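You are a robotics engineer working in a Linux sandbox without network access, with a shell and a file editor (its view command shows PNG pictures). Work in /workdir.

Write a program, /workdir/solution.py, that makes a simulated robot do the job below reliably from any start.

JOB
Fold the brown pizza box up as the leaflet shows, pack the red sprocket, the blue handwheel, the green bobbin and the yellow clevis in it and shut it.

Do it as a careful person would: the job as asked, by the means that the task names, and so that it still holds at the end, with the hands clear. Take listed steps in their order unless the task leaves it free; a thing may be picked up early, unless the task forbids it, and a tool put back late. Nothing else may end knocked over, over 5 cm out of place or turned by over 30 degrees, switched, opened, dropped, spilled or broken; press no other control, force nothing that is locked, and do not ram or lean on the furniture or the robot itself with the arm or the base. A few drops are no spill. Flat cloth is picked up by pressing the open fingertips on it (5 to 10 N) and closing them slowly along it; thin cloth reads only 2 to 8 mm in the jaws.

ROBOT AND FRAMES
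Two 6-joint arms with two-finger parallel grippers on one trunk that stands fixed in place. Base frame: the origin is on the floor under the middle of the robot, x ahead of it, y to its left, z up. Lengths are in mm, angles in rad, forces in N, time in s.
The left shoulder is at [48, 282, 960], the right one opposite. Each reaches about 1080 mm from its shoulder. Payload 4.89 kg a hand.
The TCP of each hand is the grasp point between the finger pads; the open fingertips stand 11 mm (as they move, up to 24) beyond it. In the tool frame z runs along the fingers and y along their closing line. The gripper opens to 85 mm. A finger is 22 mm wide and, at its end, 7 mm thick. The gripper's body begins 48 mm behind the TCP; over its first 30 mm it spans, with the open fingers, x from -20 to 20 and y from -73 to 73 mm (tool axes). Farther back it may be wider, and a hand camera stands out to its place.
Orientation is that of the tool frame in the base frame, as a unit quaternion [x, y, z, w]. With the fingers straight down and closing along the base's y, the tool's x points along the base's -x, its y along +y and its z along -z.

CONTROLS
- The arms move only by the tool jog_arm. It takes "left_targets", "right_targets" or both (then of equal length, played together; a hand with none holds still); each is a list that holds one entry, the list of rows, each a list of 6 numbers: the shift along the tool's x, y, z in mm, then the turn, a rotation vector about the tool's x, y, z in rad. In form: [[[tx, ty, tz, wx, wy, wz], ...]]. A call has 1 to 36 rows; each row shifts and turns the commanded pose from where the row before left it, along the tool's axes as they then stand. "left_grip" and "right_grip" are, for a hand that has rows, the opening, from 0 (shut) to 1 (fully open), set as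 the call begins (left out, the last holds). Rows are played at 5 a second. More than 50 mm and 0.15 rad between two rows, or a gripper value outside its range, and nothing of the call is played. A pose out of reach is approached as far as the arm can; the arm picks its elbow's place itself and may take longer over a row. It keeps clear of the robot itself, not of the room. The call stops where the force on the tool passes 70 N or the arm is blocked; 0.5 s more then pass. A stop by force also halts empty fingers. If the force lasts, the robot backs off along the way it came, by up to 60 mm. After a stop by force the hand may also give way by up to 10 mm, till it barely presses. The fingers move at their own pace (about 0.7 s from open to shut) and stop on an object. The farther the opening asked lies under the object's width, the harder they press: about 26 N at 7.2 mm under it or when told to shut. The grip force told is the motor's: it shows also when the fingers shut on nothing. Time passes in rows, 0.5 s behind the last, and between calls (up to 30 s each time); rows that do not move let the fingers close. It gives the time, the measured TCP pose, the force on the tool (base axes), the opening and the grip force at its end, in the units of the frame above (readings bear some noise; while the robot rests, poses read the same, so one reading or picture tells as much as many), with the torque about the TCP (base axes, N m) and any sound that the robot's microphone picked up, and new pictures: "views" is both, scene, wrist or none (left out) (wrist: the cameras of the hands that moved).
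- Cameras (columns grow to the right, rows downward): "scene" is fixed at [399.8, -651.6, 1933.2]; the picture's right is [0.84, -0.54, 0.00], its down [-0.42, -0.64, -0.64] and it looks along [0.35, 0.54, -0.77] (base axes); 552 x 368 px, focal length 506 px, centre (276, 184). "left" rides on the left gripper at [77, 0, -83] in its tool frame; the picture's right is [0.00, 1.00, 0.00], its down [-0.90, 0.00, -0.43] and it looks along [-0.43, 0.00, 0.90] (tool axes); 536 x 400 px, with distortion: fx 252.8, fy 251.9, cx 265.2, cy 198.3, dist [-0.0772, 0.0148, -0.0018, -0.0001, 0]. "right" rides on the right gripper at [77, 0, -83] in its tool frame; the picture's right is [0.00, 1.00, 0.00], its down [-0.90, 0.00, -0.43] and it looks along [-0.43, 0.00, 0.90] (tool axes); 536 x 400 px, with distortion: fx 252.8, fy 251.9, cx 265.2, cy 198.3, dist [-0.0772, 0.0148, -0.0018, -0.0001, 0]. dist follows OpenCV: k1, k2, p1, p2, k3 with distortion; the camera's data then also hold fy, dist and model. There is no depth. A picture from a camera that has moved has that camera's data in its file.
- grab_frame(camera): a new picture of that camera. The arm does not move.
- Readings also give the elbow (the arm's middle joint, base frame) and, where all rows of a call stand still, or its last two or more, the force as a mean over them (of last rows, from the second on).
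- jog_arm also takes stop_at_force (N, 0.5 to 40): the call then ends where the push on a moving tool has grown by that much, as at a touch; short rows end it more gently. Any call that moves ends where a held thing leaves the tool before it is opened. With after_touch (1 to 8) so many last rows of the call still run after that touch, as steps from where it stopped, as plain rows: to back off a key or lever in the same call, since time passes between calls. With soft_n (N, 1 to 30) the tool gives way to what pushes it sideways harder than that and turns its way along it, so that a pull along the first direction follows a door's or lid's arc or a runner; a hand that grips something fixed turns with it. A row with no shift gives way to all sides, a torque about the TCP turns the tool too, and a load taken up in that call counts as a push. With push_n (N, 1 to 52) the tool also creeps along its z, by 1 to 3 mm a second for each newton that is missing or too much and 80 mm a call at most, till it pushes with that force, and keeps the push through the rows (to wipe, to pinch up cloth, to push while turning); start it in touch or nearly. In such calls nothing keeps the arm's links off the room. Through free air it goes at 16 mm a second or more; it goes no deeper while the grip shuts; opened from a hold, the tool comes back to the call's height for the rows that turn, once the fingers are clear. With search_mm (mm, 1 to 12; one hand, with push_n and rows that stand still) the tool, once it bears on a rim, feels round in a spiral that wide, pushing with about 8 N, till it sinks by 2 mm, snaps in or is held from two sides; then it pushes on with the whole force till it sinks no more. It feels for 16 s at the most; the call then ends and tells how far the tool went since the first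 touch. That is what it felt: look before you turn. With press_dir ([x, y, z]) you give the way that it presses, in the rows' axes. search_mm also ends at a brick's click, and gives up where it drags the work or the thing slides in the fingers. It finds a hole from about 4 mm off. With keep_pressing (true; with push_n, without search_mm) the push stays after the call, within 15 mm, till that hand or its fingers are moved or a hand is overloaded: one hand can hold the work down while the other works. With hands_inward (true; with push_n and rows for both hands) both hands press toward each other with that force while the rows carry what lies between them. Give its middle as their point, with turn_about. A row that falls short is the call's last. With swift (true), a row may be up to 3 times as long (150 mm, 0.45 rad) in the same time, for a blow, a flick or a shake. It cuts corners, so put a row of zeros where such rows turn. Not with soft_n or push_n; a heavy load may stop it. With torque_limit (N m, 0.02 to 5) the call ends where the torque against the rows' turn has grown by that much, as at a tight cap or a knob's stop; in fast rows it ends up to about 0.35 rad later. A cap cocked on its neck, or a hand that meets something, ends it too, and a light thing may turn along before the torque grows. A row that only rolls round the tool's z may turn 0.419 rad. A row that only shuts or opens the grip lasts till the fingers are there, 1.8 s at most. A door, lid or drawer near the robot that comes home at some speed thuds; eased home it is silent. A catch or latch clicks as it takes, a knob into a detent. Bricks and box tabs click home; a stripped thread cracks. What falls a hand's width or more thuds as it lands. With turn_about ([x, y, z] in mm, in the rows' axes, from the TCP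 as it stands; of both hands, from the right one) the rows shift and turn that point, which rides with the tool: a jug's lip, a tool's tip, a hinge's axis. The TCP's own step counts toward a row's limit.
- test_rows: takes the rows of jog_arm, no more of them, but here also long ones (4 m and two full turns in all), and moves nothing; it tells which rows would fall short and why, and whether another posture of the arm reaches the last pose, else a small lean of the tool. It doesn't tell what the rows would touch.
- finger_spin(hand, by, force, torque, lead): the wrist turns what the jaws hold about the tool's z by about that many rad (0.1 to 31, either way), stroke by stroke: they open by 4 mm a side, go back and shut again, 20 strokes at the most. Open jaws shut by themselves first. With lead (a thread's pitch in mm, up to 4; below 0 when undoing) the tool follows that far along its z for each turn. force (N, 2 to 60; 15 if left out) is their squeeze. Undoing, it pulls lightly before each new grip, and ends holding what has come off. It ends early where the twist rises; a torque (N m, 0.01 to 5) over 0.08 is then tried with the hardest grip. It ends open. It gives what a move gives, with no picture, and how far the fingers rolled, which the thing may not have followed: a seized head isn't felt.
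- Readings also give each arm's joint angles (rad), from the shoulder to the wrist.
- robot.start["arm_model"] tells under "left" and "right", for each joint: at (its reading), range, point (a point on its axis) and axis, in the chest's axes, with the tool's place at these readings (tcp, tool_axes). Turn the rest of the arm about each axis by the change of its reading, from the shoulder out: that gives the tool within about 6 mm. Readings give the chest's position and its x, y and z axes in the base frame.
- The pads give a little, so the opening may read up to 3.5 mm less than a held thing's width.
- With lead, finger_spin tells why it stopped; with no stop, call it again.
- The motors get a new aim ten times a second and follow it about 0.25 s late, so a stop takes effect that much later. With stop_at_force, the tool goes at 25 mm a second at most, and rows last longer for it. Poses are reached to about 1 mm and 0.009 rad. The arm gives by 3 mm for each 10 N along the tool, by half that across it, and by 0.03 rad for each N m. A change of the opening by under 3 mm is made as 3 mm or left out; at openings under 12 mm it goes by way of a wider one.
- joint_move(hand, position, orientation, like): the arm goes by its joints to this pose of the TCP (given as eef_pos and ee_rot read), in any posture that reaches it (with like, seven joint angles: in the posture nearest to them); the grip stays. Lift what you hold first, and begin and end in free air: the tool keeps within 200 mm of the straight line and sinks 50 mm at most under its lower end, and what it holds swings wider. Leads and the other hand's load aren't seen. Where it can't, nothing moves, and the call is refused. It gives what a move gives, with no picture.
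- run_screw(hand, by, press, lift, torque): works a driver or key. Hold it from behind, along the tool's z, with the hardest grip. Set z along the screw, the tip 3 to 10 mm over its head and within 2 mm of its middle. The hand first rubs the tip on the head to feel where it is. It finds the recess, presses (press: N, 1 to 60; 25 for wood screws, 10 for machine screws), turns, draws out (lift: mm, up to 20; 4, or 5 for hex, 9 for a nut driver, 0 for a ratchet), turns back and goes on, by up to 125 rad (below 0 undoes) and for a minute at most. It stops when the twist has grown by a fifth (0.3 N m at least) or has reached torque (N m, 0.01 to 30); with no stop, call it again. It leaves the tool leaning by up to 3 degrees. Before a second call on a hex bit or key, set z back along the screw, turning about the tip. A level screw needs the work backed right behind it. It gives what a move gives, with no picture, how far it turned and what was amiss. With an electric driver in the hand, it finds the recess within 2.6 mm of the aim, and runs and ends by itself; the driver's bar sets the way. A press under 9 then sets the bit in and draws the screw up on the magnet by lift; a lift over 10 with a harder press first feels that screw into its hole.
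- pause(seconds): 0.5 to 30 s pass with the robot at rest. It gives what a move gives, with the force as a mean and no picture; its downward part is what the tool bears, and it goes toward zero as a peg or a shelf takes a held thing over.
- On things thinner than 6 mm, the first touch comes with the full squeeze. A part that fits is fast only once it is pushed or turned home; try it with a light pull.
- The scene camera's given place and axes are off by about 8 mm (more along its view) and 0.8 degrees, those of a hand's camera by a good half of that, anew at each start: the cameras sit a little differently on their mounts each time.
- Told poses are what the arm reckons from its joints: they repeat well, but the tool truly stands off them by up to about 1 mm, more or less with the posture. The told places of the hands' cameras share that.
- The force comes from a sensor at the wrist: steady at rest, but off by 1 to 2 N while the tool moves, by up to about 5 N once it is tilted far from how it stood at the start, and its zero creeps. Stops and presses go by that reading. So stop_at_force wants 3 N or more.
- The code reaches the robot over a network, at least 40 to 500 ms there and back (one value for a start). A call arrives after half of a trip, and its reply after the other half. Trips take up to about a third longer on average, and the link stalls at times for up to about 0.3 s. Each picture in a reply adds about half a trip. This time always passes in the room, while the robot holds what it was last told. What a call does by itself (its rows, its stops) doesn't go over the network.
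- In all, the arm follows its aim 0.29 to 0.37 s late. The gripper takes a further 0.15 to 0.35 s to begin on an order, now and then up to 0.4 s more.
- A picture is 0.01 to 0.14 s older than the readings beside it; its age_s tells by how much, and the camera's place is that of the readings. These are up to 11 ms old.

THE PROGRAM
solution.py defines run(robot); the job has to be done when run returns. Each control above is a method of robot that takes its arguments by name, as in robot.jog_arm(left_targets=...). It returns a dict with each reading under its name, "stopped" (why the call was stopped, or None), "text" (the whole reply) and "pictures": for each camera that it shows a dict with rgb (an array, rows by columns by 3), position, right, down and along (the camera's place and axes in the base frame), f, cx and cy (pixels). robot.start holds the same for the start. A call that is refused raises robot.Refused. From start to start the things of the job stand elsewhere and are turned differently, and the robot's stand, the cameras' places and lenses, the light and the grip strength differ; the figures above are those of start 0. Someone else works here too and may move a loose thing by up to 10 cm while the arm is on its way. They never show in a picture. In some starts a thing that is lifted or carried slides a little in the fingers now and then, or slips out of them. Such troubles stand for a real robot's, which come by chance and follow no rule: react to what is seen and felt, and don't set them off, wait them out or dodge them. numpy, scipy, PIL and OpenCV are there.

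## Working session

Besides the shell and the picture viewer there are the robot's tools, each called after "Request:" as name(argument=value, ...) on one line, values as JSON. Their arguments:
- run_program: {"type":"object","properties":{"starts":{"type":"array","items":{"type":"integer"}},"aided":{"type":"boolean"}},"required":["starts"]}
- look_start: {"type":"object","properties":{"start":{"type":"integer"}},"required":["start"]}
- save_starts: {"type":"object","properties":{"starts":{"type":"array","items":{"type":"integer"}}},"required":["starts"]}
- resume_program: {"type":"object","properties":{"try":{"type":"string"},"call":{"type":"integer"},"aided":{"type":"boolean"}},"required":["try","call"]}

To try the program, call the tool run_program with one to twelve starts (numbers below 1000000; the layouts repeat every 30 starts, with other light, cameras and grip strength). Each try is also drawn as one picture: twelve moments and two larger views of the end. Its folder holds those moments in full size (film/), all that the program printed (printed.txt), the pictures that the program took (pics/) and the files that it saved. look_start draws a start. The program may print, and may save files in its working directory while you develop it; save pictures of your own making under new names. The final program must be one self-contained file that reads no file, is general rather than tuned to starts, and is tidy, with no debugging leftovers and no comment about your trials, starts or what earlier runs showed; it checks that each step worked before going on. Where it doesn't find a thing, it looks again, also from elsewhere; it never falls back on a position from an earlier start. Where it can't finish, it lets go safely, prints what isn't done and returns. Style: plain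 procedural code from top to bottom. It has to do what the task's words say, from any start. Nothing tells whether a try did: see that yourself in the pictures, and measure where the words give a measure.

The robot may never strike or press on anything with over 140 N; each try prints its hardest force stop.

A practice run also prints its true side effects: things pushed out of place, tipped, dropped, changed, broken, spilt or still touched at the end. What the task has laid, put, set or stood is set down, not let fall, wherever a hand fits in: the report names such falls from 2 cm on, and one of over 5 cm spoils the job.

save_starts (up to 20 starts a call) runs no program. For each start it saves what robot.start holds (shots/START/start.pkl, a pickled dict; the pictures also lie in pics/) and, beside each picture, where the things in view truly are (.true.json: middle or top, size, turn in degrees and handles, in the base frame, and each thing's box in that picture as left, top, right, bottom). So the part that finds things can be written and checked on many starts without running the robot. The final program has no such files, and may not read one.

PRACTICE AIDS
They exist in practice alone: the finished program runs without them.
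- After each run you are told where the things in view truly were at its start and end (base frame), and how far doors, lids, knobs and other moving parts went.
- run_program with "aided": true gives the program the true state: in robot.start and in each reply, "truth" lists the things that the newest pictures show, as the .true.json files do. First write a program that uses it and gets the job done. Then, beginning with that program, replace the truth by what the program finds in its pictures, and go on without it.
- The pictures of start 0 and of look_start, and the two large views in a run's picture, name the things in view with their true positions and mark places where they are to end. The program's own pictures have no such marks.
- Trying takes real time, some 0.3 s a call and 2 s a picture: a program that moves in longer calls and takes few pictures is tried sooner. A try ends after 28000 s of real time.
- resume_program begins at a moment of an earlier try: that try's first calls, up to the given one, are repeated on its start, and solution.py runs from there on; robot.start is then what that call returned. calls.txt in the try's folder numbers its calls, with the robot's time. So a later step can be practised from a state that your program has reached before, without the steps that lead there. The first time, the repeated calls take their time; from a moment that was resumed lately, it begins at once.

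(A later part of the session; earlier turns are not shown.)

```bash
cd /workdir/src; cat e_pack.py f_shut.py g_main.py
```

```text
# ---------------------------------------------------------------- packing

def packed(name):
    """Whether the part is seen in the tray, not on another one and clear of where the wings and the flap will come."""
    (x, y), r = place_in_box(name), PARTS[name].long / 2
    alone = all(np.linalg.norm(place_in_box(other) - (x, y)) > (PARTS[name].short + PARTS[other].short) / 2 - 8
                for other in PARTS if other != name)
    return name in S['in sight'] and alone and abs(x) + r < 85 and r - 82 < y < 93 - r


def astray(name):
    """Whether the part lies in, on or close beside the tray, but not at its spot."""
    return from_middle(name) < 150 and np.linalg.norm(place_in_box(name) - PARTS[name].spot) > 12


def foot(name):
    """The point of the table or of the box's floor on which the part stands."""
    return np.r_[S['parts'][name][:2], S['table'] + CARD * (from_middle(name) < 90)]


def cramped():
    """Whether a part lies so near to the box that the hand has no room."""
    return beside_parts(S['c'][0], 160)[1] > S['c'][1] + 10


def slanted(p, heading, lean, width):
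    """The pose of the right hand, camera uppermost, whose pads hold a part that stands at p."""
    d = np.array([cos(heading), sin(heading), 0])
    R = frame(d * sin(lean) - UP * cos(lean), d)
    return p + UP * (3 + 11 * sin(lean) + 9 * cos(lean)) - R[:, 2] * (tip_length(width) - 9), R


def room(pose, width, name):
    """How far the right hand and its wrist keep from the box's walls and from all parts but the named one."""
    up = np.arange(0, 90, 5)
    out = np.interp(up, [0, 18, 25, 43, 70, 90], [width / 2 + 7, width / 2 + 8, width / 2 + 13, width / 2 + 23, 72, 75])
    hand = [(x, s * y, tip_length(width) - z) for x in (-11, 0, 11) for s in (1, -1) for y, z in zip(out, up)]
    last, middle = wrist_joints('right', pose)
    points = np.vstack([pose[0] + np.array(hand + [(80, 0, -92), (-10, 0, -110), (0, 0, -170)]) @ pose[1].T,
                        np.linspace(last, last + 1.2 * (middle - last), 4)])
    radii, gaps = np.r_[np.zeros(len(hand)), 26, [52] * 6], []
    for panel, (R, t) in folded(S['fold']).items():
        if panel != 'floor':
            q, outline = (in_box(points) - t) @ R, np.array(PANELS[panel][3])
            beyond = np.maximum(0, np.maximum(outline.min(0) - q[:, :2], q[:, :2] - outline.max(0)))
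            gaps.append(np.linalg.norm(np.c_[beyond, q[:, 2] - CARD / 2], axis=1) - CARD / 2)
    for other, part in S['parts'].items():
        if other != name:
            beside = np.linalg.norm(points[:, :2] - part[:2], axis=1) - PARTS[other].long / 2
            gaps.append(np.maximum(beside, points[:, 2] - S['table'] - 30))
    return (np.array(gaps) - radii).min()


def least_lean(p, heading, width, least=0):
    """The least lean at which the right hand reaches p, or None."""
    for lean in range(least, 55, 3):
        if stretch('right', slanted(p, heading, lean, width)) < STRETCH + np.clip(lean - 15, 0, 28):
            return lean


def plan_grasp(name):
    """The heading, lean, width and opening of the best grasp; it leans as much as the way to the box will need."""
    long, short = PARTS[name].long, PARTS[name].short
    part, options = S['parts'][name], []
    p, q = foot(name), world([*PARTS[name].spot, 40])
    for off in range(-120, -14, 5):
        heading = bearing('right', p) + off
        turn = (heading - part[2] + 45) % 180 - 45
        width = short if turn < 45 else long
        askew = abs((turn + 45) % 90 - 45) * (long != short)
        lean = least_lean(p, heading, width, least_lean(q, bearing('right', q) - 22, width) or 0)
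        if lean is not None:
            pose = slanted(p, heading, lean, width)
            too_far = max(0, (pose[0] + pose[1] @ [100, 0, -90])[0] - S['edge'] - 430)
            awkward = .05 * abs(off + 30) + 15 * (width > short)
            for margin, risk in ((24, 0), (14, 20)):
                cost = lean + 1.5 * askew + awkward + too_far + risk - 8 * min(6, room(pose, width + margin, name))
                options.append((cost, heading, lean, width, width + margin))
    if not options:
        raise Trouble('the %s is out of reach' % name)
    return min(options)[1:]


def plan_release(name, lean, width):
    """The pose that sets the part down at its spot in the box, or near it if another part lies there.

    A hand that leans far is set up to 15 degrees straighter, so that its wrist keeps off the lid.
    """
    def pose_at(spot):
        q = world([*spot, CARD])
        heading = bearing('right', q) - 22
        return slanted(q, heading, least_lean(q, heading, width, max(lean - 15, min(lean, 24))) or lean, width)

    def cost(spot):
        gaps = [np.linalg.norm(world([*spot, 0])[:2] - part[:2]) - (PARTS[other].long + PARTS[name].long) / 2
                for other, part in S['parts'].items() if other != name]
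        return np.linalg.norm(np.subtract(spot, PARTS[name].spot)) - 30 * min(4, room(pose_at(spot), width + 10, name), *gaps)
    nearby = [np.add(PARTS[name].spot, (x, y)) for x in (-3, 0, 3) for y in (-3, 0, 3)]
    return pose_at(min(nearby + [(x, y) for x in range(-48, 49, 12) for y in range(-48, 55, 12)], key=cost))


def pick(name):
    """Hover over the part until it is seen where it is expected, then take it."""
    for _ in range(5):
        if cramped() or astray(name):
            raise Trouble('a part lies too near to the box')
        expected = S['parts'][name].copy()
        heading, lean, width, wide = plan_grasp(name)
        travel({'right': moved(slanted(foot(name), heading, lean, width), 55 * UP)}, 200, {'right': wide})
        move({'right': S['aim']['right']}, rest=1)
        if not see_parts([take_view('right')], [name]):
            search('the ' + name, lambda views: name in see_parts(views))
            park('left')
            continue
        part = S['parts'][name]
        if np.linalg.norm(part[:2] - expected[:2]) < 12 and abs(wrap(2 * (part[2] - expected[2]))) < 20:
            break
    else:
        raise Trouble('the %s is not where it was seen' % name)
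    pose = slanted(foot(name), heading, lean, width)
    move({'right': moved(pose, 35 * UP)})
    if move({'right': pose}, 12, stop_at_force=8):
        raise Trouble('the hand came down on something')
    set_grip('right', 0)
    if not 15 < opening('right') < PARTS[name].long + 6:
        set_grip('right', 85)
        raise Trouble('the hand has no proper hold on the ' + name)
    return pose, lean, width


def set_down(h, most):
    """Lower what the hand carries until it stands, and open the fingers a little."""
    move({h: shifted(h, -most * UP)}, 3, stop_at_force=3)
    S['carrying'] = S['fallen'] = None
    set_grip(h, opening(h) + 11)


def look_down_on(name):
    """Find a part at the box from straight above, since it may lie on the rim or on another part."""
    ahead = turned(UP, bearing('right', S['parts'][name]) - 30)[:, 0] @ S['B']
    park('left')
    for _ in range(2):
        move({'right': reaching('right', [*place_in_box(name), 280], tan(25) * ahead - UP, ahead, CAMERA)}, rest=2)
        see_parts([take_view('right')], [name])
    move({h: lookout(h) for h in HANDS})


def retrieve(name):
    """Bring a part that has fallen at the box to its spot: lift it off the rim, or slide it under a fingertip."""
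    place = place_in_box(name)
    h, way = 'left' if place[0] > 0 else 'right', np.r_[PARTS[name].spot - place, 0]
    aim = np.clip(place, -74, 74) if from_middle(name) < 84 else place
    hold_down(OTHER[h], [-SIDE[h] * 70, -93, 52], 25, 0, force=15)
    travel({h: reaching(h, [*aim, 95], -UP, [SIDE[h], 0, 0])}, grip={h: 0})
    touch(h, -95 * UP, 3)
    top = in_box(fingertip(h))[2]
    if top > 58:
        lift([h], 10)
        set_grip(h, 80)
        move({h: shifted(h, (44 - top) * UP)}, 3, stop_at_force=5)
        set_grip(h, 0)
        S['carrying'], S['fallen'] = h, name
        move({h: [shifted(h, 45 * UP), shifted(h, way + 45 * UP)]}, 10)
        set_down(h, 95)
    else:
        outside = top < 45 and from_middle(name) > 92
        slide(h, np.r_[place / 2, 0] if outside else way, 7)


def pack(name):
    """Take one step toward having the part packed; it counts as fallen from when it is lifted until it stands again."""
    if astray(name):
        look_down_on(name)
    if astray(name) and from_middle(name) < 108:
        return retrieve(name)
    if cramped():
        return drag(beside_parts(S['c'][0]))
    park('left')
    taken, lean, width = pick(name)
    release = plan_release(name, lean, width)
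    S['carrying'], S['fallen'] = 'right', name
    move({'right': [moved(taken, 75 * UP), moved(release, 75 * UP), moved(release, 22 * UP)]}, 25)
    set_down('right', 28)
    move({'right': moved(release, 90 * UP)}, 15)


# ---------------------------------------------------------------- shutting

def fingertip_corners(y, z):
    return np.array([(x, y + np.sign(y) * thick, z) for x in (-11, 11) for thick in (0, 7)])


def fork(back, lid, gap, width, depth, lean):
    """The open left hand with its inner finger on the lid's outside, depth from the lid's front, and its outer
    finger in the direction gap from there: position, rotation and the outer fingertip's corners (box frame)."""
    Q, t = folded({'back': back, 'lid': lid})['lid']
    slope = max(back + lid, 90 - lean)
    outside = np.array([0, sin(slope), -cos(slope)])
    spot = Q @ [0, PANELS['flap'][1][1], 0] + t - depth * np.array([0, cos(slope), sin(slope)])
    y, z = unit(gap), np.array([0, -sin(lean), -cos(lean)])
    z = unit(z - y * (z @ y))
    R = np.column_stack([np.cross(y, z), y, z])
    inner = fingertip_corners(-width / 2, tip_length(width)) @ R.T
    p = spot - inner[(inner @ outside).argmin()]
    return p, R, p + fingertip_corners(width / 2, tip_length(width)) @ R.T


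def lower_lid():
    """Bring the lid over the tray and lower it with both wings pushed in, so that they slide inside the sides."""
    def at_wings(back, lid, out):
        slope = back + lid
        p, R, corners = fork(back, lid, [79, -23, -19], 85, np.interp(slope, [40, 110, 122, 158], [18, 30, 32, 50]),
                             np.interp(slope, [30, 90], [15, 0]))
        x, y, z = corners[corners[:, 0].argmin()]
        return {'left': (world(p + [81.5 + out - x, 0, 0]), S['B'] @ R),
                'right': reaching('right', [-84.5 - out, y, z], [tan(15), 0, -1], [-1, 0, 0], (-11, 0, 24))}

    def both(keys):
        return {h: [at_wings(*key)[h] for key in keys] for h in HANDS}
    start = (min(S['fold']['back'] - 10, 88), S['fold']['lid'])
    hold_down('right', [-50, -93, 50], 22, 0, force=18)
    travel({'left': moved(at_wings(*start, 24)['left'], [0, 25, 0])}, 270, {'left': 85})
    keys = [start] + [key for key in [(60, 4), (88, 12)] if sum(key) > sum(start)] + [(91, 31)]
    move({'left': through(lambda back, lid: at_wings(back, lid, 24)['left'], keys)}, 20, rest=1)
    wait(5)
    lift(['right'], 30)
    beside = at_wings(91, 31, 35)['right']
    move({'right': [shifted('right', [-70, 0, 40]), moved(beside, [-20, 0, 0]), beside]}, 25)
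    move(both([(91, 31, 24), (91, 31, 0)]), 4, rest=2)
    move(both([(91, lid, 0) for lid in range(38, 69, 6)]), 6, rest=2)
    move(both([(91, 68, 16)]), 4, rest=2)


def tuck_flap():
    """With the right hand behind the box, push the flap in and lower the lid until the flap is inside the front wall."""
    def behind(y):
        return reaching('right', [-10, y, 36], [tan(5), -tan(15), -1], [0, 1, 0], (-11, 0, 11))

    def at_flap(lid, out, up=0):
        p, R, corners = fork(90, lid, [56, -36, -22], 70, 25, -2)
        x, y, _ = corners[corners[:, 1].argmax()]
        return world(p + [52 - x, 96.5 - 183 * sin(lid) - out - y, up]), S['B'] @ R
    travel({'right': behind(115), 'left': at_flap(S['fold']['lid'], 25, 25)}, grip={'right': 85, 'left': 70})
    move({'right': behind(95)}, 4)
    set_box(*world([0, -3, 0])[:2], S['yaw'])
    move({'left': at_flap(71, 22)}, 5, rest=1)
    move({'left': at_flap(71, 0)}, 4, rest=1)
    move({'left': [at_flap(lid, 0) for lid in (75, 78, 81)]}, 3, rest=1)
    move({'left': [at_flap(81, 12, 3), at_flap(81, 12, 45)]}, 6)
    move({'right': behind(115)}, 10)


def press_lid():
    """Press the lid flush: the fingertips lie across its front edge and end on the front wall."""
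    park('right')
    travel({'left': reaching('left', [0, -84, 100], -UP, [0, 1, 0])}, grip={'left': 0})
    move({'left': shifted('left', [0, 0, -52])}, 3, stop_at_force=7)
    S['flush'] = in_box(fingertip('left'))[2] < 55.5
    wait(5)


# ---------------------------------------------------------------- the job

def let_go():
    """After trouble: set down what is still carried, open a hand that pinches the card and draw the hands back."""
    take_stand(HANDS)
    carrier, S['carrying'] = S['carrying'], None
    if carrier:
        set_grip(carrier, 0)
        if opening(carrier) > 12:
            set_down(carrier, 110)
    for h in HANDS:
        if 1.5 < opening(h) < 12:
            set_grip(h, 30)
        p, R = S['aim'][h]
        move({h: (p - 30 * R[:, 2], R)}, 10)


def attempt(what, action, expected, done, tries=3):
    """Do a step and look at the result, again if need be; expected tells what the step should make of the box."""
    for _ in range(tries):
        try:
            action()
        except Trouble as trouble:
            print('Trouble while %s: %s' % (what, trouble))
            let_go()
        look(expected)
        if done():
            return
    raise Trouble(what + ' did not work')


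def bent(least, *names):
    return lambda: all(S['fold'][name] > least for name in names)


def pair(name, angle):
    return {h + ' ' + name: angle for h in HANDS}


def survey():
    """Find the blank, the parts and the table."""
    def all_parts(views):
        return len(see_parts(views)) == len(PARTS)
    views = search('the blank with the four parts', lambda views: all_parts(views) and see_box(views[-2:], {}))
    feel_table()
    if not all_parts(views):
        search('one of the parts', all_parts)
    calibrate()


def bring_to(place):
    def there():
        return np.linalg.norm(S['c'][:2] - place) < 7
    if not there():
        attempt('sliding the box', lambda: drag(place), dict(zip('xy', place)), there, 5)


def place_blank():
    for _ in range(3):
        bring_to(turning_place())
        attempt('turning the blank', swing, {'yaw': S['yaw'] + wrap(90 - S['yaw']), 'lid': -8}, lambda: True)
        if abs(wrap(S['yaw'] - 90)) < 5:
            return bring_to(beside_parts(S['edge'] + OVERHANG))
    raise Trouble('turning the blank did not work')


def fold_tray():
    for h in HANDS:
        side = h + ' side'
        attempt('lifting the ' + side, lambda: buckle_side(h), {side: 24}, bent(12, side))
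        attempt('folding the ' + side, lambda: fold_side(h), {side: 82}, bent(70, side))
    for end in ('back', 'front'):
        for h in HANDS:
            ear = '%s %s ear' % (h, end)
            attempt('folding the ' + ear, lambda: fold_ear(h, end), {ear: 85}, bent(65, ear))
    attempt('squaring the sides', square_sides, pair('side', 82), bent(74, 'left side', 'right side'))
    attempt('raising the front wall', raise_front, {'front': 50}, bent(35, 'front'))
    attempt('bending the inner wall', curl_front, {'front': 51, 'top': 2, 'inner': 44}, bent(28, 'inner'))
    tray = {'front': 89.3, 'top': 92, 'inner': 87, **pair('side', 89.5), **pair('front ear', 90)}
    attempt('locking the front wall', lock_front, tray, lambda: S['locked'] and S['fold']['front'] > 82)
    S['fold'].update(tray)
    S['spread'] = {name: spread for name, spread in S['spread'].items() if name not in tray}


def fold_lid():
    attempt('raising the back wall', raise_back, {'back': 34, 'lid': 0}, bent(18, 'back'))
    bring_to(beside_parts(max(S['c'][0], 745)))
    for h in HANDS:
        attempt('folding the %s wing' % h, lambda: fold_wing(h), {h + ' wing': 68}, bent(55, h + ' wing'))
    attempt('folding the flap', fold_flap, {'flap': 68}, bent(55, 'flap'))


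def pack_parts():
    """Pack each part, and check them all once more; one that has fallen into the tray is set down anew."""
    for name in [*PARTS] * 2:
        if not packed(name):
            attempt('packing the ' + name, lambda: pack(name), {}, lambda: packed(name), 6)
        for _ in range(2):
            if S['fallen'] == name:
                attempt('setting the %s down' % name, lambda: pack(name), {}, lambda: True)


def shut_box():
    attempt('lowering the lid', lower_lid, {'back': 90, 'lid': 66, **pair('wing', 87), **pair('back ear', 90)}, bent(55, 'lid'))
    attempt('tucking the flap in', tuck_flap, {'lid': 80, 'flap': 95}, bent(76, 'lid', 'flap'))
    attempt('pressing the lid home', press_lid, {'lid': 90, 'flap': 92, **pair('wing', 88)},
            lambda: S['flush'] and S['fold']['lid'] > 86 and bent(72, 'flap', 'left wing', 'right wing')())


def give_up(trouble, undone):
    print('Stopped: %s.  Not done: %s.' % (trouble, ', '.join(undone)))
    try:
        let_go()
        lift(HANDS, 60)
    except Trouble as further:
        print('The hands could not be drawn clear: %s' % further)


def run(robot):
    S.update(robot=robot, heard='', table=740., span=(500, 1150), parts={}, carrying=None, fallen=None, locked=False, flush=False,
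             fold=dict.fromkeys(CREASES, 0.), mount=dict.fromkeys(MOUNT_SPREAD, 0.), spread={**PLACE_SPREAD, **MOUNT_SPREAD})
    note(robot.start)
    S['aim'] = {h: measured(h) for h in HANDS}
    set_box(0, 0, 0)
    steps = {'finding the things': survey, 'placing the blank': place_blank, 'folding the tray': fold_tray,
             'folding the lid': fold_lid, 'packing the parts': pack_parts, 'shutting the box': shut_box}
    for done, step in enumerate(steps.values()):
        try:
            step()
        except Trouble as trouble:
            return give_up(trouble, list(steps)[done:])
    print('The box is folded, packed and shut.')
```

```bash
cd /workdir/src; cat fake.py y_dev.py z_log.py; cat ../dev/res.py ../dev/sub.py ../dev/vt.py; ls ../runs | tail -30; cat edges.json
```

```text
"""Offline check of ../solution.py on the saved layouts: python fake.py [-v] start ..."""
import sys, inspect, json, glob, os, numpy as np
sys.path.insert(0,'/workdir/dev')
import importlib.util
sp=importlib.util.spec_from_file_location('old','/workdir/dev/fake.py'); old=importlib.util.module_from_spec(sp); sp.loader.exec_module(old)
from scipy.spatial.transform import Rotation as Rot
EDGES=json.load(open('/workdir/src/edges.json'))
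class Fake(old.Fake):
    def __init__(s,n,edge=None):
        s.T={}
        for f in glob.glob(f'/workdir/shots/{n}/pics/*.true.json'):
            d=json.load(open(f))
            for t in (d if isinstance(d,list) else d.get('things',d)):
                if 'now' not in t: s.T[t['name']]=t
        old.Fake.__init__(s,edge or EDGES[str(n)],0)
    def reply(s,stopped=None):
        r=old.Fake.reply(s,stopped); r['truth']=list(s.T.values()); r['heard']='click'
        for h in s.arm:
            if s.w[h]==0: r[h+'_grip_width']=getattr(s,'held',0)
        return r
    def jog_arm(s,**k):
        st=[f.function for f in inspect.stack(0)]; S=s.g['S']; fn=[f for f in st if f not in ('jog_arm','move','travel','<lambda>','attempt','lift','touch','press','set_grip','hold_down','pinch','fold_by_pinch')][0]
        s.held=2.9*('pinch' in st)+([f.frame.f_locals['width']-2 for f in inspect.stack(0) if f.function=='pick']+[40*('pack' in st)])[0]; what=[f.frame.f_locals['what'] for f in inspect.stack(0) if f.function=='attempt']
        L=s.log.setdefault((what[0] if what else '',fn),{'gap':999,'left':[9,0,0,0,999],'right':[9,0,0,0,999]})
        rows={h:k[h+'_targets'][0] for h in s.arm if h+'_targets' in k}
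        for h in rows:
            if h+'_grip' in k: s.w[h]=85*k[h+'_grip']
        for i in range(len(next(iter(rows.values())))):
            s.n+=1; hit=False
            for h,r in rows.items():
                v=np.array(r[i]); p,R=s.pose[h]; assert np.linalg.norm(v[:3])<=50 and np.linalg.norm(v[3:])<=.15
                q=p+R@v[:3]; Q=R@Rot.from_rotvec(v[3:]).as_matrix()
                if 'stop_at_force' in k:
                    t=q+s.g['tip_length'](s.w[h])*Q[:,2]; floor=740 if (fn in ('feel_table','buckle_side','swing') and 'press' not in st) else 743 if (p+24*R[:,2])[2]<790 else 792
                    if fn!='pick' and q[2]<p[2]-.5 and t[2]<floor+.01: q[2]+=floor-t[2]; hit=True
                    if fn=='buckle_side' and t[2]<742 and 'touch' not in st and abs(s.g['in_box'](t)[0])<151: hit=True
                    if fn=='feel_table' and t[2]<738 and t[0]+11>s.edge: q[0]=s.edge-11; hit=True
                s.pose[h]=(q,Q); a=s.arm[h]; a.ik(q,Q); m=np.minimum(a.q-a.rng[:,0],a.rng[:,1]-a.q); m=np.r_[m,abs(np.sin(a.q[4]))]
                if m.min()<L[h][0]: L[h][:2]=m.min(),m.argmin()+1
                L[h][2]=max(L[h][2],a.err); L[h][3]=max(L[h][3],a.jump)
            A,B=[s.arm[h].spheres(*s.pose[h],s.w[h]) for h in s.arm]
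            G=np.linalg.norm(A[:,None,:3]-B[None,:,:3],axis=2)-A[:,None,3]-B[None,:,3]
            if G.min()<L['gap']:
                ia,ib=np.unravel_index(G.argmin(),G.shape); L['gap']=G.min()
                L['where']=([f.lineno for f in inspect.stack(0) if f.function==fn][0],*[tuple(int(v) for v in np.r_[(C[:3]-s.pose[h][0])@s.pose[h][1],C[3]]) for h,C in (('left',A[ia]),('right',B[ib]))]) if G.min()<20 else ''
            for h,C in (('left',A),('right',B)):
                if h in rows:
                    if fn in ('search','park','calibrate','withdraw','pack','pick') or 'travel' in st:
                        H=C; X=s.g['in_box'](C[:,:3])
                        for nm,(Q,t) in list(s.g['folded'](S['fold']).items())[1:]:
                            Y=(X-t)@Q; poly=np.array(s.g['PANELS'][nm][3]); lo,hi=poly.min(0),poly.max(0)
                            d=(np.linalg.norm(np.c_[np.maximum(0,np.maximum(lo-Y[:,:2],Y[:,:2]-hi)),Y[:,2]-1.5],axis=1)-H[:,3]-1.5).min()
                            if d<3: L.setdefault('box',{}); key=h[0]+':'+nm; L['box'][key]=min(L['box'].get(key,99),round(d))
                    C=C[C[:,3]>6]; dx=np.maximum(0,s.edge-C[:,0]); dz=C[:,2]-740
                    leaf=(s.edge+440+0.3*np.clip(dz,0,300)-C[:,0])*.95+np.maximum(0,dz-300)+np.maximum(0,-250-C[:,1])
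                    L[h][4]=min(L[h][4],(np.minimum(np.where(dz>0,np.hypot(dx,dz),dx),leaf)-C[:,3]).min())
            if hit: return s.reply('as much as was asked')
        return s.reply()
def check(n,every,edge=None):
    g={'print':lambda *a,**k:(print(*a) if str(a[0]).startswith(('Not','Trou')) else None)}; exec(open('/workdir/solution.py').read(),g); f=Fake(n,edge); f.g=g; S=g['S']; b=f.T['brown pizza box']
    def after(name,fn):
        o=g[name]
        def w(*a):
            r=o(*a); fn(*a); return r
        g[name]=w
    after('drag',lambda goal:b.update(centre=[*goal,741])); after('swing',lambda:b.update(yaw=90))
    o=g['plan_grasp']; g['plan_grasp']=lambda n:(every and print(n,np.round(o(n))),o(n))[1]
    after('pack',lambda n:f.T[n].update(centre=g['world']([*g['PARTS'][n].spot,13])))
    def see_box(v,exp):
        g['set_box'](*b['centre'][:2],b['yaw']); S['fold'].update({k:x for k,x in exp.items() if k in S['fold']}); return True
    def see_parts(v,names=g['PARTS']):
        for k in names: S['parts'][k]=np.array([*f.T[k]['centre'][:2],f.T[k]['yaw']*(k[0]=='y')])
        return set(names)
    g.update(take_view=lambda h:None,see_box=see_box,see_parts=see_parts,fit_outline=lambda v,st,sp:(st,1))
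    os.chdir('/tmp'); g['run'](f); print('== start',n,'edge',f.edge,'box',np.round(b['centre'][:2]),'rows',f.n)
    for t,L in f.log.items():
        bad=L['gap']<20 or any(L[h][0]<.15 or L[h][2]>1 or L[h][3]>.5 or L[h][4]<12 for h in f.arm) or 'box' in L
        if bad or every: print('  ',*t,'gap %d'%L['gap'],L.get('where',''),*['%s j%d %.2f err %.0f jump %.2f room %d;'%(h[0],L[h][1],L[h][0],L[h][2],L[h][3],L[h][4]) for h in f.arm if L[h][0]<9],L.get('box',''))
if __name__=='__main__':
    a=sys.argv[1:]
    for x in a:
        if x!='-v': check(int(x.split(':')[0]),'-v' in a,float(x.split(':')[1]) if ':' in x else None)
# ---- dev: tracing
import inspect
def trace(*fns,cams=('scene',),hands=HANDS):
    plain=globals()['move']; last={}
    def traced(ways,*a,**k):
        st=inspect.stack(0); mine=[f for f in st if f.function in fns]
        try: return plain(ways,*a,**k)
        finally:
            if mine and st[1].function!='travel':
                out='L%d '%mine[0].lineno
                for h in hands:
                    out+='%s %s F%s w%.0f '%(h[0],np.round(in_box(fingertip(h,(0,0,tip_length(opening(h)))))).astype(int),np.round(np.array(S['reply'][h+'_force'])@S['B']).astype(int),opening(h))
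                seen={}
                for c in cams: seen.update({t['name'].replace('brown pizza box ',''):t for t in S['robot'].grab_frame(camera=c).get('truth') or []})
                new={short(TN[n]):round(t['now']) for n,t in seen.items() if n in TN}
                if 'brown pizza box' in seen: b=seen['brown pizza box']; new['box']=[round(v) for v in (*in_box(b['centre']),b['yaw'])]
                print(out,{n:v for n,v in new.items() if last.get(n)!=v},S['reply'].get('heard') or ''); last.update(new)
    globals()['move']=traced
def tell(name):
    t=D['truth'][name]; print('L',name,np.round(in_box(t['centre'])).astype(int),'tilt',t['tilt'],S['c'][:2].round(),round(S['yaw']))
def drop(letter,xy):
    name=[n for n in PARTS if n[0]==letter][0]
    park('left'); taken,lean,width=pick(name); release=plan_release(name,lean,width)
    q=world([*xy,78]); hd=bearing('right',q)-25; over=slanted(q,hd,least_lean(q,hd,width,lean-5),width)
    move({'right':[moved(taken,75*UP),over]},25); move({'right':moved(over,[3,0,0])},20,grip={'right':85}); wait(1); S['fallen']=name
    look({}); tell(name)
    if not packed(name): attempt('packing the '+name,lambda:pack(name),{},lambda:packed(name),6)
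    for _ in range(2):
        tell(name)
        if S['fallen'] == name: attempt('setting the %s down' % name, lambda: pack(name), {}, lambda: True)
    tell(name)
# ---- dev: logging
import pickle
np.set_printoptions(precision=1,suppress=True,linewidth=200)
TN={'wall top':'top','inner wall':'inner','front wall':'front','back wall':'back','lid':'lid','lid flap':'flap'}
for a,b in (('right','left'),('left','right')):
    for k,v in (('side','side'),('front ear','front ear'),('back ear','back ear'),('lid wing','wing')): TN[a+' '+k]=b+' '+v
D={'n':0,'truth':{},'fold':{},'pics':[],'seen':set(),'shown':{},'tag':''}
import builtins
def print(*a):
    builtins.print(*a,file=open('log.txt','a'))
    if str(a[0]).startswith(('Not','Trou','The','L','Stop')): builtins.print(*a)
def short(k): return ''.join(w[0] for w in k.split()) if ' ' in k else k
def take_view(c):
    r=S['robot'].grab_frame(camera=c); p=dict(r['pictures'][c]); p['name']=c; D['pics'].append(p)
    seen={t['name'].replace('brown pizza box ',''):t for t in r.get('truth') or []}
    D['truth'].update(seen); D['seen']|=set(seen); D['fold'].update({TN[k]:t['now'] for k,t in seen.items() if k in TN})
    return prepare(c,p)
def dump(**k):
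    pickle.dump(dict(pics=D['pics'],truth=dict(D['truth']),seen=list(D['seen']),fold=dict(D['fold']),tag=D['tag'],mount=S['mount'],**k),open('look%02d.pkl'%D['n'],'wb')); D['n']+=1; D['pics']=[]; D['seen']=set()
_see_box,_attempt,_see_parts,_fit=see_box,attempt,see_parts,fit_outline
def fit_outline(*a):
    r=_fit(*a); S['share']=max(S.get('share',0),r[1]); return r
def see_box(views,expected):
    S['share']=0; before=dict(S['fold']); box=(*S['c'][:2],S['yaw']); ok=_see_box(views,expected); b=D['truth'].get('brown pizza box'); F=S['fold']
    o='%2d %4ds %s q%.2f %s'%(D['n'],S['reply']['time_s'],D['tag'][:26],S['share'],np.r_[S['c'][:2],S['yaw']])
    if b and 'brown pizza box' in D['seen']: o+=' e'+str(np.r_[S['c'][:2]-b['centre'][:2],wrap(S['yaw']-b['yaw'])].round().astype(int))
    for n in CREASES:
        t=D['fold'].get(n,F[n])
        if abs(F[n]-before[n])>4 or abs(F[n]-t)>5: o+=' %s %.0f'%(short(n),F[n])+('/%.0f'%t if D['fold'] else '')
    print(o); dump(expected=expected,before=before,box=box,after=dict(F),table=S['table']); return ok
def see_parts(views,names=PARTS):
    seen=_see_parts(views,names)
    if len(names)==1 or D['tag'][:4] in('','pack'):
        print('    parts',' '.join('%s %.2f %s'%(n[0],max(s[0] for v in views for s in sightings(v,PARTS[n])),(S['parts'][n][:2]-(D['truth'][n]['centre'][:2] if n in D['truth'] else 0)).round().astype(int)) for n in names if n in seen))
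    if len(names)==1: dump()
    return seen
def attempt(what,*a,**k):
    D['tag']=what; return _attempt(what,*a,**k)
def restore(robot,edge,box,fold,mount,table):
    S.update(robot=robot, heard='', table=table, edge=edge, span=(edge-60,edge+450), mount=dict(zip(MOUNT_SPREAD,mount)), like={}, fold=fold, parts={}, carrying=None, fallen=None, locked=False, flush=False)
    S['spread']={**PLACE_SPREAD,**{n:.7 for n in CREASES if fold['front']<82 or n.split()[-1] in('back','lid','flap','wing') or 'back' in n}}
    if fold['front']>=82: fold.update({'front': 89.3, 'top': 92, 'inner': 87, **pair('side', 89.5), **pair('front ear', 90)})
    note(robot.start); S['aim']={h:measured(h) for h in HANDS}; set_box(*box); S['in sight']=set()
"""python dev/res.py RUN LOOK 'body' : build a solution that restores the state of that look and runs body"""
import sys,pickle,json,subprocess,glob
run,k,body=sys.argv[1],int(sys.argv[2]),sys.argv[3]
d=pickle.load(open(f'/workdir/runs/{run}/look{k:02d}.pkl','rb')); E=json.load(open('/workdir/src/edges.json')); edge=E[str(int(run.split('start')[1])%30)]+5
line=[l for l in open((glob.glob(f'/workdir/runs/{run}/log.txt')+[f'/workdir/runs/{run}/printed.txt'])[0]) if l.startswith('%2d '%k)][0]; print(line.strip()[:150])
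box=[float(v) for v in line.split('[')[1].split(']')[0].split()]
t=float(line.split()[1][:-1]); calls=[l.split() for l in open(f'/workdir/runs/{run}/calls.txt')]
print('call',[c[0] for c in calls if c[3]=='grab_frame' and t-1<float(c[1])<t+2.2])
parts={n:[*t['centre'][:2],t['yaw']*(n[0]=='y')] for n,t in d['truth'].items() if n.split()[0] in('red','blue','green','yellow')}
src=f"def run(robot):\n    restore(robot,{edge},{box},{ {n:round(float(v),1) for n,v in d['after'].items()} },{[round(float(v),3) for v in d['mount'].values()]},{float(d['table'])})\n    S['parts']={{n:np.array(v) for n,v in {parts}.items()}}\n    try:\n"+''.join('        '+l+'\n' for l in body.split('\n'))+"    except Trouble as t: print('Not done',t)\n"
open('/tmp/r.py','w').write(src); subprocess.run(['/workdir/src/mk.sh','z_log.py','y_dev.py','/tmp/r.py'])
def sub(f,a,b):
    f='/workdir/src/'+f; s=open(f).read(); assert s.count(a)==1,(f,a,s.count(a)); open(f,'w').write(s.replace(a,b))
"""vision test helpers"""
import pickle,glob,sys,time,numpy as np,cv2
np.set_printoptions(precision=1,suppress=True,linewidth=200)
G={}; exec(''.join(open(f).read() for f in sorted(glob.glob('/workdir/src/[a-g]_*.py'))),G); globals().update(G); S.update(table=740.,mount={})
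def load(run): return [pickle.load(open(f,'rb')) for f in sorted(glob.glob(f'/workdir/runs/{run}/look*.pkl'))]
def views_of(d): return [prepare(p['name'],p) for p in d['pics']]
PIV={'front wall':(0,-96.5),'back wall':(0,96.5),'left side':(-91.5,0),'right side':(91.5,0),'brown pizza box':(0,0)}
def true_state(d):
    T=d['truth']; b=T['brown pizza box']; yaw=b['yaw']; x,y=b['centre'][:2]
    st={**{n:0. for n in PANELS if n!='floor'},**d['fold'],'x':x,'y':y,'yaw':yaw}
    # refine from all centres on the middle line and the pivots
    A=[];B=[]
    for n in d['seen']:
        t=T[n]
        if n in PIV: A.append(PIV[n]); B.append(t.get('pivot',t['centre'])[:2])
    def res(p):
        R=turned(UP,p[2])[:2,:2]; r=[((np.array(B)-p[:2])@R-A).ravel()] if A else []
        r.append([((np.array(T[n]['centre'][:2])-p[:2])@R)[0] for n in d['seen'] if n in('lid','lid flap','inner wall','wall top','front wall','back wall')])
        r.append([p[2]-yaw,.1*(p[0]-x),.1*(p[1]-y)]); return np.concatenate(r)
    from scipy.optimize import least_squares
    p=least_squares(res,[x,y,yaw]).x; st.update(x=p[0],y=p[1],yaw=p[2])
    return st
def draw(view,state,file=None,sc=2):
    im=cv2.resize(np.uint8(np.clip(view['rgb'],0,255))[:,:,::-1],None,fx=sc,fy=sc,interpolation=cv2.INTER_CUBIC)
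    idx,px,n,out=match_outline(view,state,4)
    for p,o in zip(px,out): cv2.circle(im,tuple(np.int32((p+.5)*sc*8)),8,(0,255,0) if abs(o)<.6 else (0,0,255) if o>50 else (255,0,0) if o>0 else (255,0,255),-1,cv2.LINE_AA,3)
    if file: cv2.imwrite(file,im)
    return im
MOUNT={(h,i):5 if i<3 else .5 for h in HANDS for i in range(6)}
RUNS=['035_start1','035_start11','035_start5','036_start4']
def calib_set(run):
    L=load(run); k=[i for i,d in enumerate(L) if d['tag']=='calib']
    D=dict(L[k[0]-1]); D['seen']=sorted(set(sum([L[i]['seen'] for i in [k[0]-1]+k],[]))); D['truth']=L[k[-1]]['truth']; D['fold']=L[k[-1]]['fold']
    return L,true_state(D),[v for i in [k[0]-1]+k for v in views_of(L[i])],k[-1]
041_start125
041_start160
041_start197
041_start229
041_start262
041_start31
041_start62
041_start93
042_start197
043_start197
044_start197
045_start197
046_start197
047_start197
048_start197
049_start197
050_start197
051_start334
051_start366
051_start397
051_start428
051_start462
051_start493
051_start524
051_start555
051_start586
051_start618
051_start650
051_start681
052_start462
{"0": 639, "1": 629, "2": 584, "3": 584, "4": 680, "5": 584, "6": 584, "7": 584, "8": 584, "9": 584, "10": 629, "11": 584, "12": 629, "13": 639, "14": 584, "15": 584, "16": 584, "17": 639, "18": 584, "19": 584, "20": 629, "21": 584, "22": 639, "23": 680, "24": 584, "25": 584, "26": 584, "27": 584, "28": 584, "29": 584}
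```

```bash
cd /workdir; cat runs/052_start462/printed.txt | head -60; echo ----; cat runs/051_start462/log.txt | head -30; ls runs/052_start462 runs/052_start462/pics | head -60; cat /tmp/r.py
```

```text
L741 l [153 255  26] F[ 0 -1  1] w0 r [0 0 5] F[-1  0  2] w0  {'lw': 0, 'rs': 0, 'front': 0, 'ls': 0, 'back': 0, 'lbe': 0, 'top': 0, 'lid': 0, 'rfe': 0, 'box': [-1, 0, 1, -28]} 
L741 l [153 255  26] F[ 1 -1  1] w0 r [0 0 5] F[-1 -2  8] w0  {} 
L744 l [153 255   2] F[ 0 -1  1] w0 r [0 0 5] F[-1 -2  8] w0  {} 
L745 l [153 255   2] F[-2 -2 10] w0 r [0 0 5] F[-1 -1  7] w0  {} 
L749 l [ 79 276   3] F[ 4 -3  8] w0 r [0 1 5] F[-2 -1  7] w0  {'flap': 0, 'box': [-3, 2, 1, -22]} 
L749 l [ 20 286   3] F[ 5 -1  8] w0 r [0 0 5] F[-2 -2  8] w0  {'lfe': 0, 'box': [-5, 3, 1, -16]} 
L749 l [-38 286   3] F[ 6  1 10] w0 r [0 0 5] F[-2 -2  8] w0  {'box': [-7, 3, 1, -9]} 
L749 l [-97 270   3] F[5 1 8] w0 r [0 0 5] F[-2 -2  8] w0  {'rw': 0, 'box': [-10, 2, 1, -4]} 
L749 l [-150  245    3] F[5 2 9] w0 r [0 0 5] F[-2 -2  8] w0  {'box': [-13, 2, 1, 1]} 
L749 l [-197  210    3] F[ 5  4 10] w0 r [0 0 5] F[-2 -3  8] w0  {'box': [-15, 0, 1, 5]} 
L749 l [-236  165    3] F[3 5 9] w0 r [0 0 5] F[-1 -2  8] w0  {'rbe': 0, 'box': [-15, 0, 2, 11]} 
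L749 l [-246  149    3] F[ 2  5 10] w0 r [0 1 5] F[-1 -1  8] w0  {'box': [-16, -1, 2, 13]} 
L752 l [-297   10  -18] F[ 1 -3  5] w0 r [ 0  1 17] F[-1  0  7] w0  {'rw': -2, 'lid': -2, 'rs': 7, 'back': -7, 'box': [-18, -3, 13, 40]} 
----
    parts r 0.64 [ 943 -322] b 0.84 [ 826 -315] g 0.93 [ 756 -210] y 0.77 [ 964 -215]
 0    4s  q0.98 [797.5 251.1 -28.3]
    parts r 0.64 [ 943 -322] b 0.84 [ 826 -315] g 0.93 [ 756 -210] y 0.77 [ 965 -215]
 1   29s  q0.98 [794.6 245.9 -28.3]
    parts 
 2   71s  q0.98 [796.9 249.7 -28.1]
    parts 
 3   94s sliding the box q0.98 [762.3 184.8 -28.2]
 4  115s sliding the box q0.98 [753.8 173.1 -28.3]
 5  168s turning the blank q0.88 [742.2 180.8   5.7] flap 20 ls -6 lw 30 rw -17
 6  192s sliding the box q0.91 [749.6 171.5   8.2]
 7  232s turning the blank q0.88 [741.1 169.1  90.4] lid -9 lw 10 rs -2
 8  242s turning the blank q0.90 [740.4 169.4  90.4]
 9  262s sliding the box q0.90 [749.3 169.1  90.6]
10  299s lifting the left side q0.89 [750.1 167.5  90.7] ls 22
11  334s folding the left side q0.91 [750.8 167.4  90.7] ls 82
12  371s lifting the right side q0.91 [751.9 169.9  90.4] rs 26
13  406s folding the right side q0.92 [752.1 170.4  90.5] rs 82
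14  442s folding the left back ear q0.92 [752.5 170.7  90.5] lbe 84
15  477s folding the right back ear q0.92 [752.6 170.   90.4] rbe 84
16  519s folding the left front ear q0.92 [752.8 170.6  90.4] lfe 84
17  555s folding the right front ea q0.95 [753.1 170.7  90.4] rfe 86
18  570s squaring the sides q0.98 [752.6 170.5  90.3] ls 83 rs 83
19  620s raising the front wall q0.92 [751.6 169.2  89.8] front 51
20  659s bending the inner wall q0.98 [752.1 169.1  89.7] inner 44
21  754s locking the front wall q0.98 [753.3 170.9  90.5] front 90 top 47 inner 66 ls 90 rs 91
22  798s raising the back wall q0.97 [753.1 171.2  90.5] back 35 lid -1
23  847s folding the left wing q0.98 [753.7 171.4  90.2] lw 69
Trouble while folding the right wing: right hand out of reach, approached as far as the arm can
Stopped: right hand out of reach, approached as far as the arm can.  Not done: folding the lid, packing the parts, shutting the box.
runs/052_start462:
calls.txt
film
film.png
log.txt
pics
printed.txt
solution.py

runs/052_start462/pics:
066_right.json
066_right.png
070_scene.json
070_scene.png
072_scene.json
072_scene.png
074_scene.json
074_scene.png
076_scene.json
076_scene.png
078_scene.json
078_scene.png
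080_scene.json
080_scene.png
082_scene.json
082_scene.png
084_scene.json
084_scene.png
086_scene.json
086_scene.png
088_scene.json
088_scene.png
090_scene.json
090_scene.png
092_scene.json
092_scene.png
094_scene.json
094_scene.png
def run(robot):
    restore(robot,634,[753.8, 173.1, -28.3],{'front': -0.1, 'top': -0.1, 'inner': -0.1, 'back': 0.1, 'lid': -0.0, 'flap': -0.3, 'left side': -0.3, 'left front ear': 0.0, 'left back ear': 0.0, 'left wing': -1.0, 'right side': 0.8, 'right front ear': -0.2, 'right back ear': -0.0, 'right wing': 0.4},[-0.109, -0.287, -1.966, 0.097, 0.085, 0.582, -4.442, -2.67, 7.984, -0.137, -0.217, -0.266],739.800095999712)
    S['parts']={n:np.array(v) for n,v in {}.items()}
    try:
        trace('swing',cams=('scene',)); swing()
    except Trouble as t: print('Not done',t)
```

```bash
cd /workdir; for r in runs/051_* runs/041_* runs/038_*; do echo "== $r"; grep -E "turning the|sliding|^ ?[0-4] " $r/log.txt | cut -c1-130 | head -9; done
```

```text
== runs/051_start334
 0    5s  q0.98 [821.5 319.2 171.6]
 1   30s  q0.98 [818.8 318.5 171.8]
 2   70s  q0.98 [816.  320.7 171.9]
 3   91s sliding the box q0.98 [803.7 304.9 172.6]
 4  130s turning the blank q0.97 [803.  299.5 132.5]
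 5  153s sliding the box q0.94 [805.  177.2 131. ]
 6  158s sliding the box q0.97 [804.6 176.8 131. ]
 7  178s sliding the box q0.97 [801.6 171.2 131. ]
 8  207s turning the blank q0.97 [803.3 168.9  89.9] lid -11
== runs/051_start366
 0    5s  q0.99 [857.5 203.4 160.7]
 1   26s  q0.97 [851.  205.6 160.8]
 2   65s  q0.98 [852.9 205.6 160.7]
 3   88s sliding the box q0.97 [721.5 193.6 164.8]
 4   93s sliding the box q0.98 [720.9 193.5 164.8]
 5  113s sliding the box q0.98 [704.2 190.8 165.4]
 6  149s turning the blank q0.97 [702.8 188.6  90.1] lid -10
 7  169s sliding the box q0.98 [701.  171.8  90.2]
21  677s sliding the box q0.98 [741.6 169.4  89.6]
== runs/051_start397
 0    5s  q0.98 [770.7 190.  206.2]
 1   25s  q0.98 [770.5 189.6 206. ]
 2   61s  q0.98 [768.6 186.8 206.2]
 3   81s sliding the box q0.98 [711.9 196.9 208. ]
 4  100s sliding the box q0.98 [703.6 199.2 208.3]
 5  147s turning the blank q0.97 [694.  201.1  90.7] lid -11
 6  151s turning the blank q0.97 [693.6 201.1  90.6]
 7  170s sliding the box q0.97 [702.  172.7  91.4]
21  651s sliding the box q0.95 [740.7 169.7  90.4]
== runs/051_start428
 0    5s  q0.98 [863.2 324.5 175.2]
 1   27s  q0.98 [862.1 324.  175.1]
 2   67s  q0.98 [860.7 323.5 175.1]
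 3   90s sliding the box q0.97 [726.5 297.3 179.5]
 4   95s sliding the box q0.97 [726.1 297.6 179.4]
 5  115s sliding the box q0.98 [706.1 291.1 180.2]
 6  157s turning the blank q0.95 [702.6 290.   90.7] lid -13
 7  161s turning the blank q0.96 [702.5 289.8  90.7]
 8  183s sliding the box q0.95 [703.1 176.9  92.5]
== runs/051_start462
 0    4s  q0.98 [797.5 251.1 -28.3]
 1   29s  q0.98 [794.6 245.9 -28.3]
 2   71s  q0.98 [796.9 249.7 -28.1]
 3   94s sliding the box q0.98 [762.3 184.8 -28.2]
 4  115s sliding the box q0.98 [753.8 173.1 -28.3]
 5  168s turning the blank q0.88 [742.2 180.8   5.7] flap 20 ls -6 lw 30 rw -17
 6  192s sliding the box q0.91 [749.6 171.5   8.2]
 7  232s turning the blank q0.88 [741.1 169.1  90.4] lid -9 lw 10 rs -2
 8  242s turning the blank q0.90 [740.4 169.4  90.4]
== runs/051_start493
 0    4s  q0.98 [819.7 156.2 349.8]
 1   27s  q0.98 [823.1 156.5 349.7]
 2   64s  q0.98 [822.9 154.4 350.1]
 3   83s sliding the box q0.98 [761.9 167.6 347.6]
 4  102s sliding the box q0.98 [753.  169.8 347.3]
 5  146s turning the blank q0.95 [743.2 164.8 450.4] lid -9
 6  150s turning the blank q0.96 [742.8 165.  450.5]
 7  168s sliding the box q0.97 [749.6 168.1 450.5]
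== runs/051_start524
 0    5s  q0.99 [756.4 258.4 179.2]
 1   26s  q0.98 [752.6 258.8 179.1]
 2   65s  q0.98 [753.1 258.9 179.4]
 3   86s sliding the box q0.98 [707.6 243.4 181.2]
 4  105s sliding the box q0.99 [702.1 241.5 181.4]
 5  147s turning the blank q0.98 [697.9 240.   89.8] lid -11
 6  151s turning the blank q0.98 [697.5 239.9  89.7]
 7  172s sliding the box q0.98 [700.8 176.1  91.4]
21  661s sliding the box q0.93 [739.8 170.1  90.5]
== runs/051_start555
 0    4s  q0.98 [755.4 225.9 -11.3]
 1   27s  q0.98 [752.6 223.6 -11.2]
 2   71s  q0.98 [757.3 224.5 -11.1]
 3   94s sliding the box q0.98 [710.4 188.1 -12.6]
 4  115s sliding the box q0.98 [702.5 182.4 -12.8]
 5  165s turning the blank q0.98 [691.4 178.1  89. ] lid -12
 6  170s turning the blank q0.97 [690.9 178.3  89. ]
 7  192s sliding the box q0.97 [699.3 171.4  89.1]
21  757s sliding the box q0.96 [739.8 169.2  89. ]
== runs/051_start586
 0    7s  q0.99 [779.8 102.7  22.9]
 1   27s  q0.98 [775.4  99.1  22.8]
 2   63s  q0.98 [775.1  98.4  22.7]
 3   83s sliding the box q0.95 [709.3 158.1  20.2]
 4   88s sliding the box q0.98 [709.1 157.9  20.2]
 5  106s sliding the box q0.98 [702.3 167.   20. ]
 6  141s turning the blank q0.96 [697.  168.9  90.1] lid -12
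20  647s sliding the box q0.96 [739.3 169.2  90.5]
== runs/051_start618
 0    5s  q0.98 [834.1 309.9 350.2]
 1   27s  q0.98 [825.  306.7 350.3]
== runs/051_start650
 0    9s  q0.98 [812.8 127.2  24.7]
 1   32s  q0.98 [811.6 122.5  24.6]
 2   68s  q0.98 [812.3 126.1  24.8]
 3   88s sliding the box q0.97 [758.7 162.   22.8]
 4  106s sliding the box q0.97 [752.7 168.   22.7]
 5  141s turning the blank q0.97 [749.  170.   90.2] lid -13
== runs/051_start681
 0    5s  q0.98 [814.9 337.4 369.3]
 1   26s  q0.98 [813.2 339.6 369.3]
== runs/041_start125
 0    5s  q0.98 [765.3 279.6  45.6] e[-4  3  1]
 1   26s  q0.98 [767.8 278.8  45.4] e[-1  2  0]
 2   70s  q0.98 [768.2 277.7  45.3] e[-1  1  0]
 3   95s sliding the box q0.98 [713.7 185.6  42.3] e[0 1 0]
 4  100s sliding the box q0.97 [713.4 185.4  42.3] e[-1  0  0]
 5  122s sliding the box q0.97 [702.5 172.1  41.7] e[-1  1  0]
 6  154s turning the blank q0.96 [701.2 173.2  91.9] e[-1  0  0] lid -9/-7
20  688s sliding the box q0.97 [740.1 169.9  91.4] e[-1  1  0]
== runs/041_start160
 0    6s  q0.98 [817.9 101.8 180. ] e[2 2 0]
 1   29s  q0.98 [817.8 100.4 179.9] e[2 0 0]
 2   70s  q0.98 [816.4  99.1 179.8] e[ 0 -1  0]
 3   93s sliding the box q0.98 [761.9 174.5 181.6] e[ 0 -1  0]
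 4   98s sliding the box q0.98 [761.8 174.6 181.6] e[0 0 0]
 5  118s sliding the box q0.98 [752.2 186.8 181.9] e[0 0 0]
 6  161s turning the blank q0.95 [747.  185.1  90. ] e[0 0 0] lid -12/0
 7  166s turning the blank q0.96 [746.7 184.7  90. ] e[0 0 0] lid -11/0
 8  186s sliding the box q0.96 [750.7 171.7  90.4] e[ 0  0 -1] lid -11/0
== runs/041_start197
 0    5s  q0.99 [805.6 229.  164.9] e[ 0 -4  0]
 1   28s  q0.98 [808.2 233.6 164.9] e[2 1 0]
 2   65s  q0.97 [806.1 233.  164.9] e[0 0 0]
 3   86s sliding the box q0.96 [757.2 179.3 167. ] e[ 0 -1  0]
 4  105s sliding the box q0.98 [752.8 173.  167.2] e[0 0 0]
 5  142s turning the blank q0.98 [750.8 169.9  89.8] e[0 0 0] lid -11/0
== runs/041_start229
 0    5s  q0.98 [829.9 150.8  -6.9] e[ 2 -1  0]
 1   24s  q0.98 [829.3 155.4  -6.9] e[1 3 0]
 2   61s  q0.98 [827.9 151.4  -6.8] e[ 0 -1  0]
 3   83s sliding the box q0.99 [720.4 165.3 -10.5] e[ 0 -2  0]
 4   87s sliding the box q0.98 [719.9 165.7 -10.6] e[ 0 -1  0]
 5  106s sliding the box q0.98 [703.7 169.  -11.3] e[ 0 -1  0]
 6  151s turning the blank q0.98 [691.6 164.6  88.9] e[ 0 -1  0] lid -13/0
 7  155s turning the blank q0.97 [691.2 164.9  88.9] e[-1 -1  0] lid -13/0
 8  174s sliding the box q0.98 [699.3 168.6  88.8] e[-1  0  0] lid -13/0
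== runs/041_start262
 0    5s  q0.98 [780.8 214.   -6.8] e[-1  4  0]
 1   27s  q0.98 [780.4 212.1  -6.9] e[-2  2  0]
 2   67s  q0.98 [781.5 210.8  -6.9] e[-1  1  0]
 3   88s sliding the box q0.98 [756.3 177.8  -7.5] e[0 1 0]
 4  107s sliding the box q0.98 [752.  172.5  -7.6] e[0 0 0]
 5  153s turning the blank q0.96 [741.1 171.2  89.2] e[-1  0  0] lid -13/-0
 6  158s turning the blank q0.96 [740.9 171.3  89.3] e[-1  0  0] lid -13/-0
 7  177s sliding the box q0.96 [748.4 169.8  89.2] e[-1  1  0] lid -12/-0
== runs/041_start31
 0    5s  q0.97 [763.2 221.  179.3] e[-1 -5  0]
 1   27s  q0.98 [763.5 223.  179.5] e[ 0 -3  0]
 2   63s  q0.98 [763.7 224.8 179.4] e[ 0 -1  0]
 3   83s sliding the box q0.97 [752.9 188.1 180.4] e[ 0 -1  0]
 4  101s sliding the box q0.98 [751.1 181.8 180.6] e[0 0 0]
 5  141s turning the blank q0.98 [747.  178.6  89.7] e[-1  0  0] lid -11/-0
 6  146s turning the blank q0.97 [746.8 178.3  89.8] e[-1 -1  0] lid -11/-0
 7  165s sliding the box q0.97 [750.8 172.4  89.7] e[-1 -1  0] lid -11/-0
== runs/041_start62
 0    4s  q0.98 [752.5 277.8 168.6] e[ 2 -5  0]
 1   25s  q0.98 [752.2 283.1 168.6] e[2 0 0]
 2   63s  q0.98 [749.9 282.4 168.7] e[ 0 -1  0]
 3   85s sliding the box q0.91 [706.9 186.6 171.2] e[0 0 0]
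 4   90s sliding the box q0.98 [706.8 187.2 171.1] e[0 0 0]
 5  109s sliding the box q0.98 [702.4 173.7 171.4] e[-1  0  0]
 6  147s turning the blank q0.97 [698.6 170.3  89.5] e[0 0 0] lid -11/-0
20  677s sliding the box q0.99 [741.1 169.2  89.2] e[-1  0  0]
== runs/041_start93
 0    4s  q0.98 [734.9 289.1  -8.9] e[ 1 -1  0]
 1   23s  q0.99 [734.3 293.   -9. ] e[0 3 0]
 2   60s  q0.98 [734.8 290.9  -8.9] e[1 1 0]
 3   81s sliding the box q0.98 [709.2 199.5  -9.6] e[1 2 0]
 4   85s sliding the box q0.98 [709.  199.4  -9.6] e[1 1 0]
 5  103s sliding the box q0.98 [703.2 183.3  -9.8] e[1 0 0]
 6  147s turning the blank q0.96 [693.5 179.5  89. ] e[1 1 0] lid -12/-0
 7  151s turning the blank q0.96 [692.9 180.   89.1] e[0 1 0] lid -12/-0
 8  169s sliding the box q0.96 [700.3 172.2  89.2] e[0 0 0] lid -12/-0
== runs/038_start0
== runs/038_start11
== runs/038_start23
== runs/038_start9grep: runs/038_start0/log.txt: No such file or directory
grep: runs/038_start11/log.txt: No such file or directory
grep: runs/038_start23/log.txt: No such file or directory
grep: runs/038_start9/log.txt: No such file or directory
```

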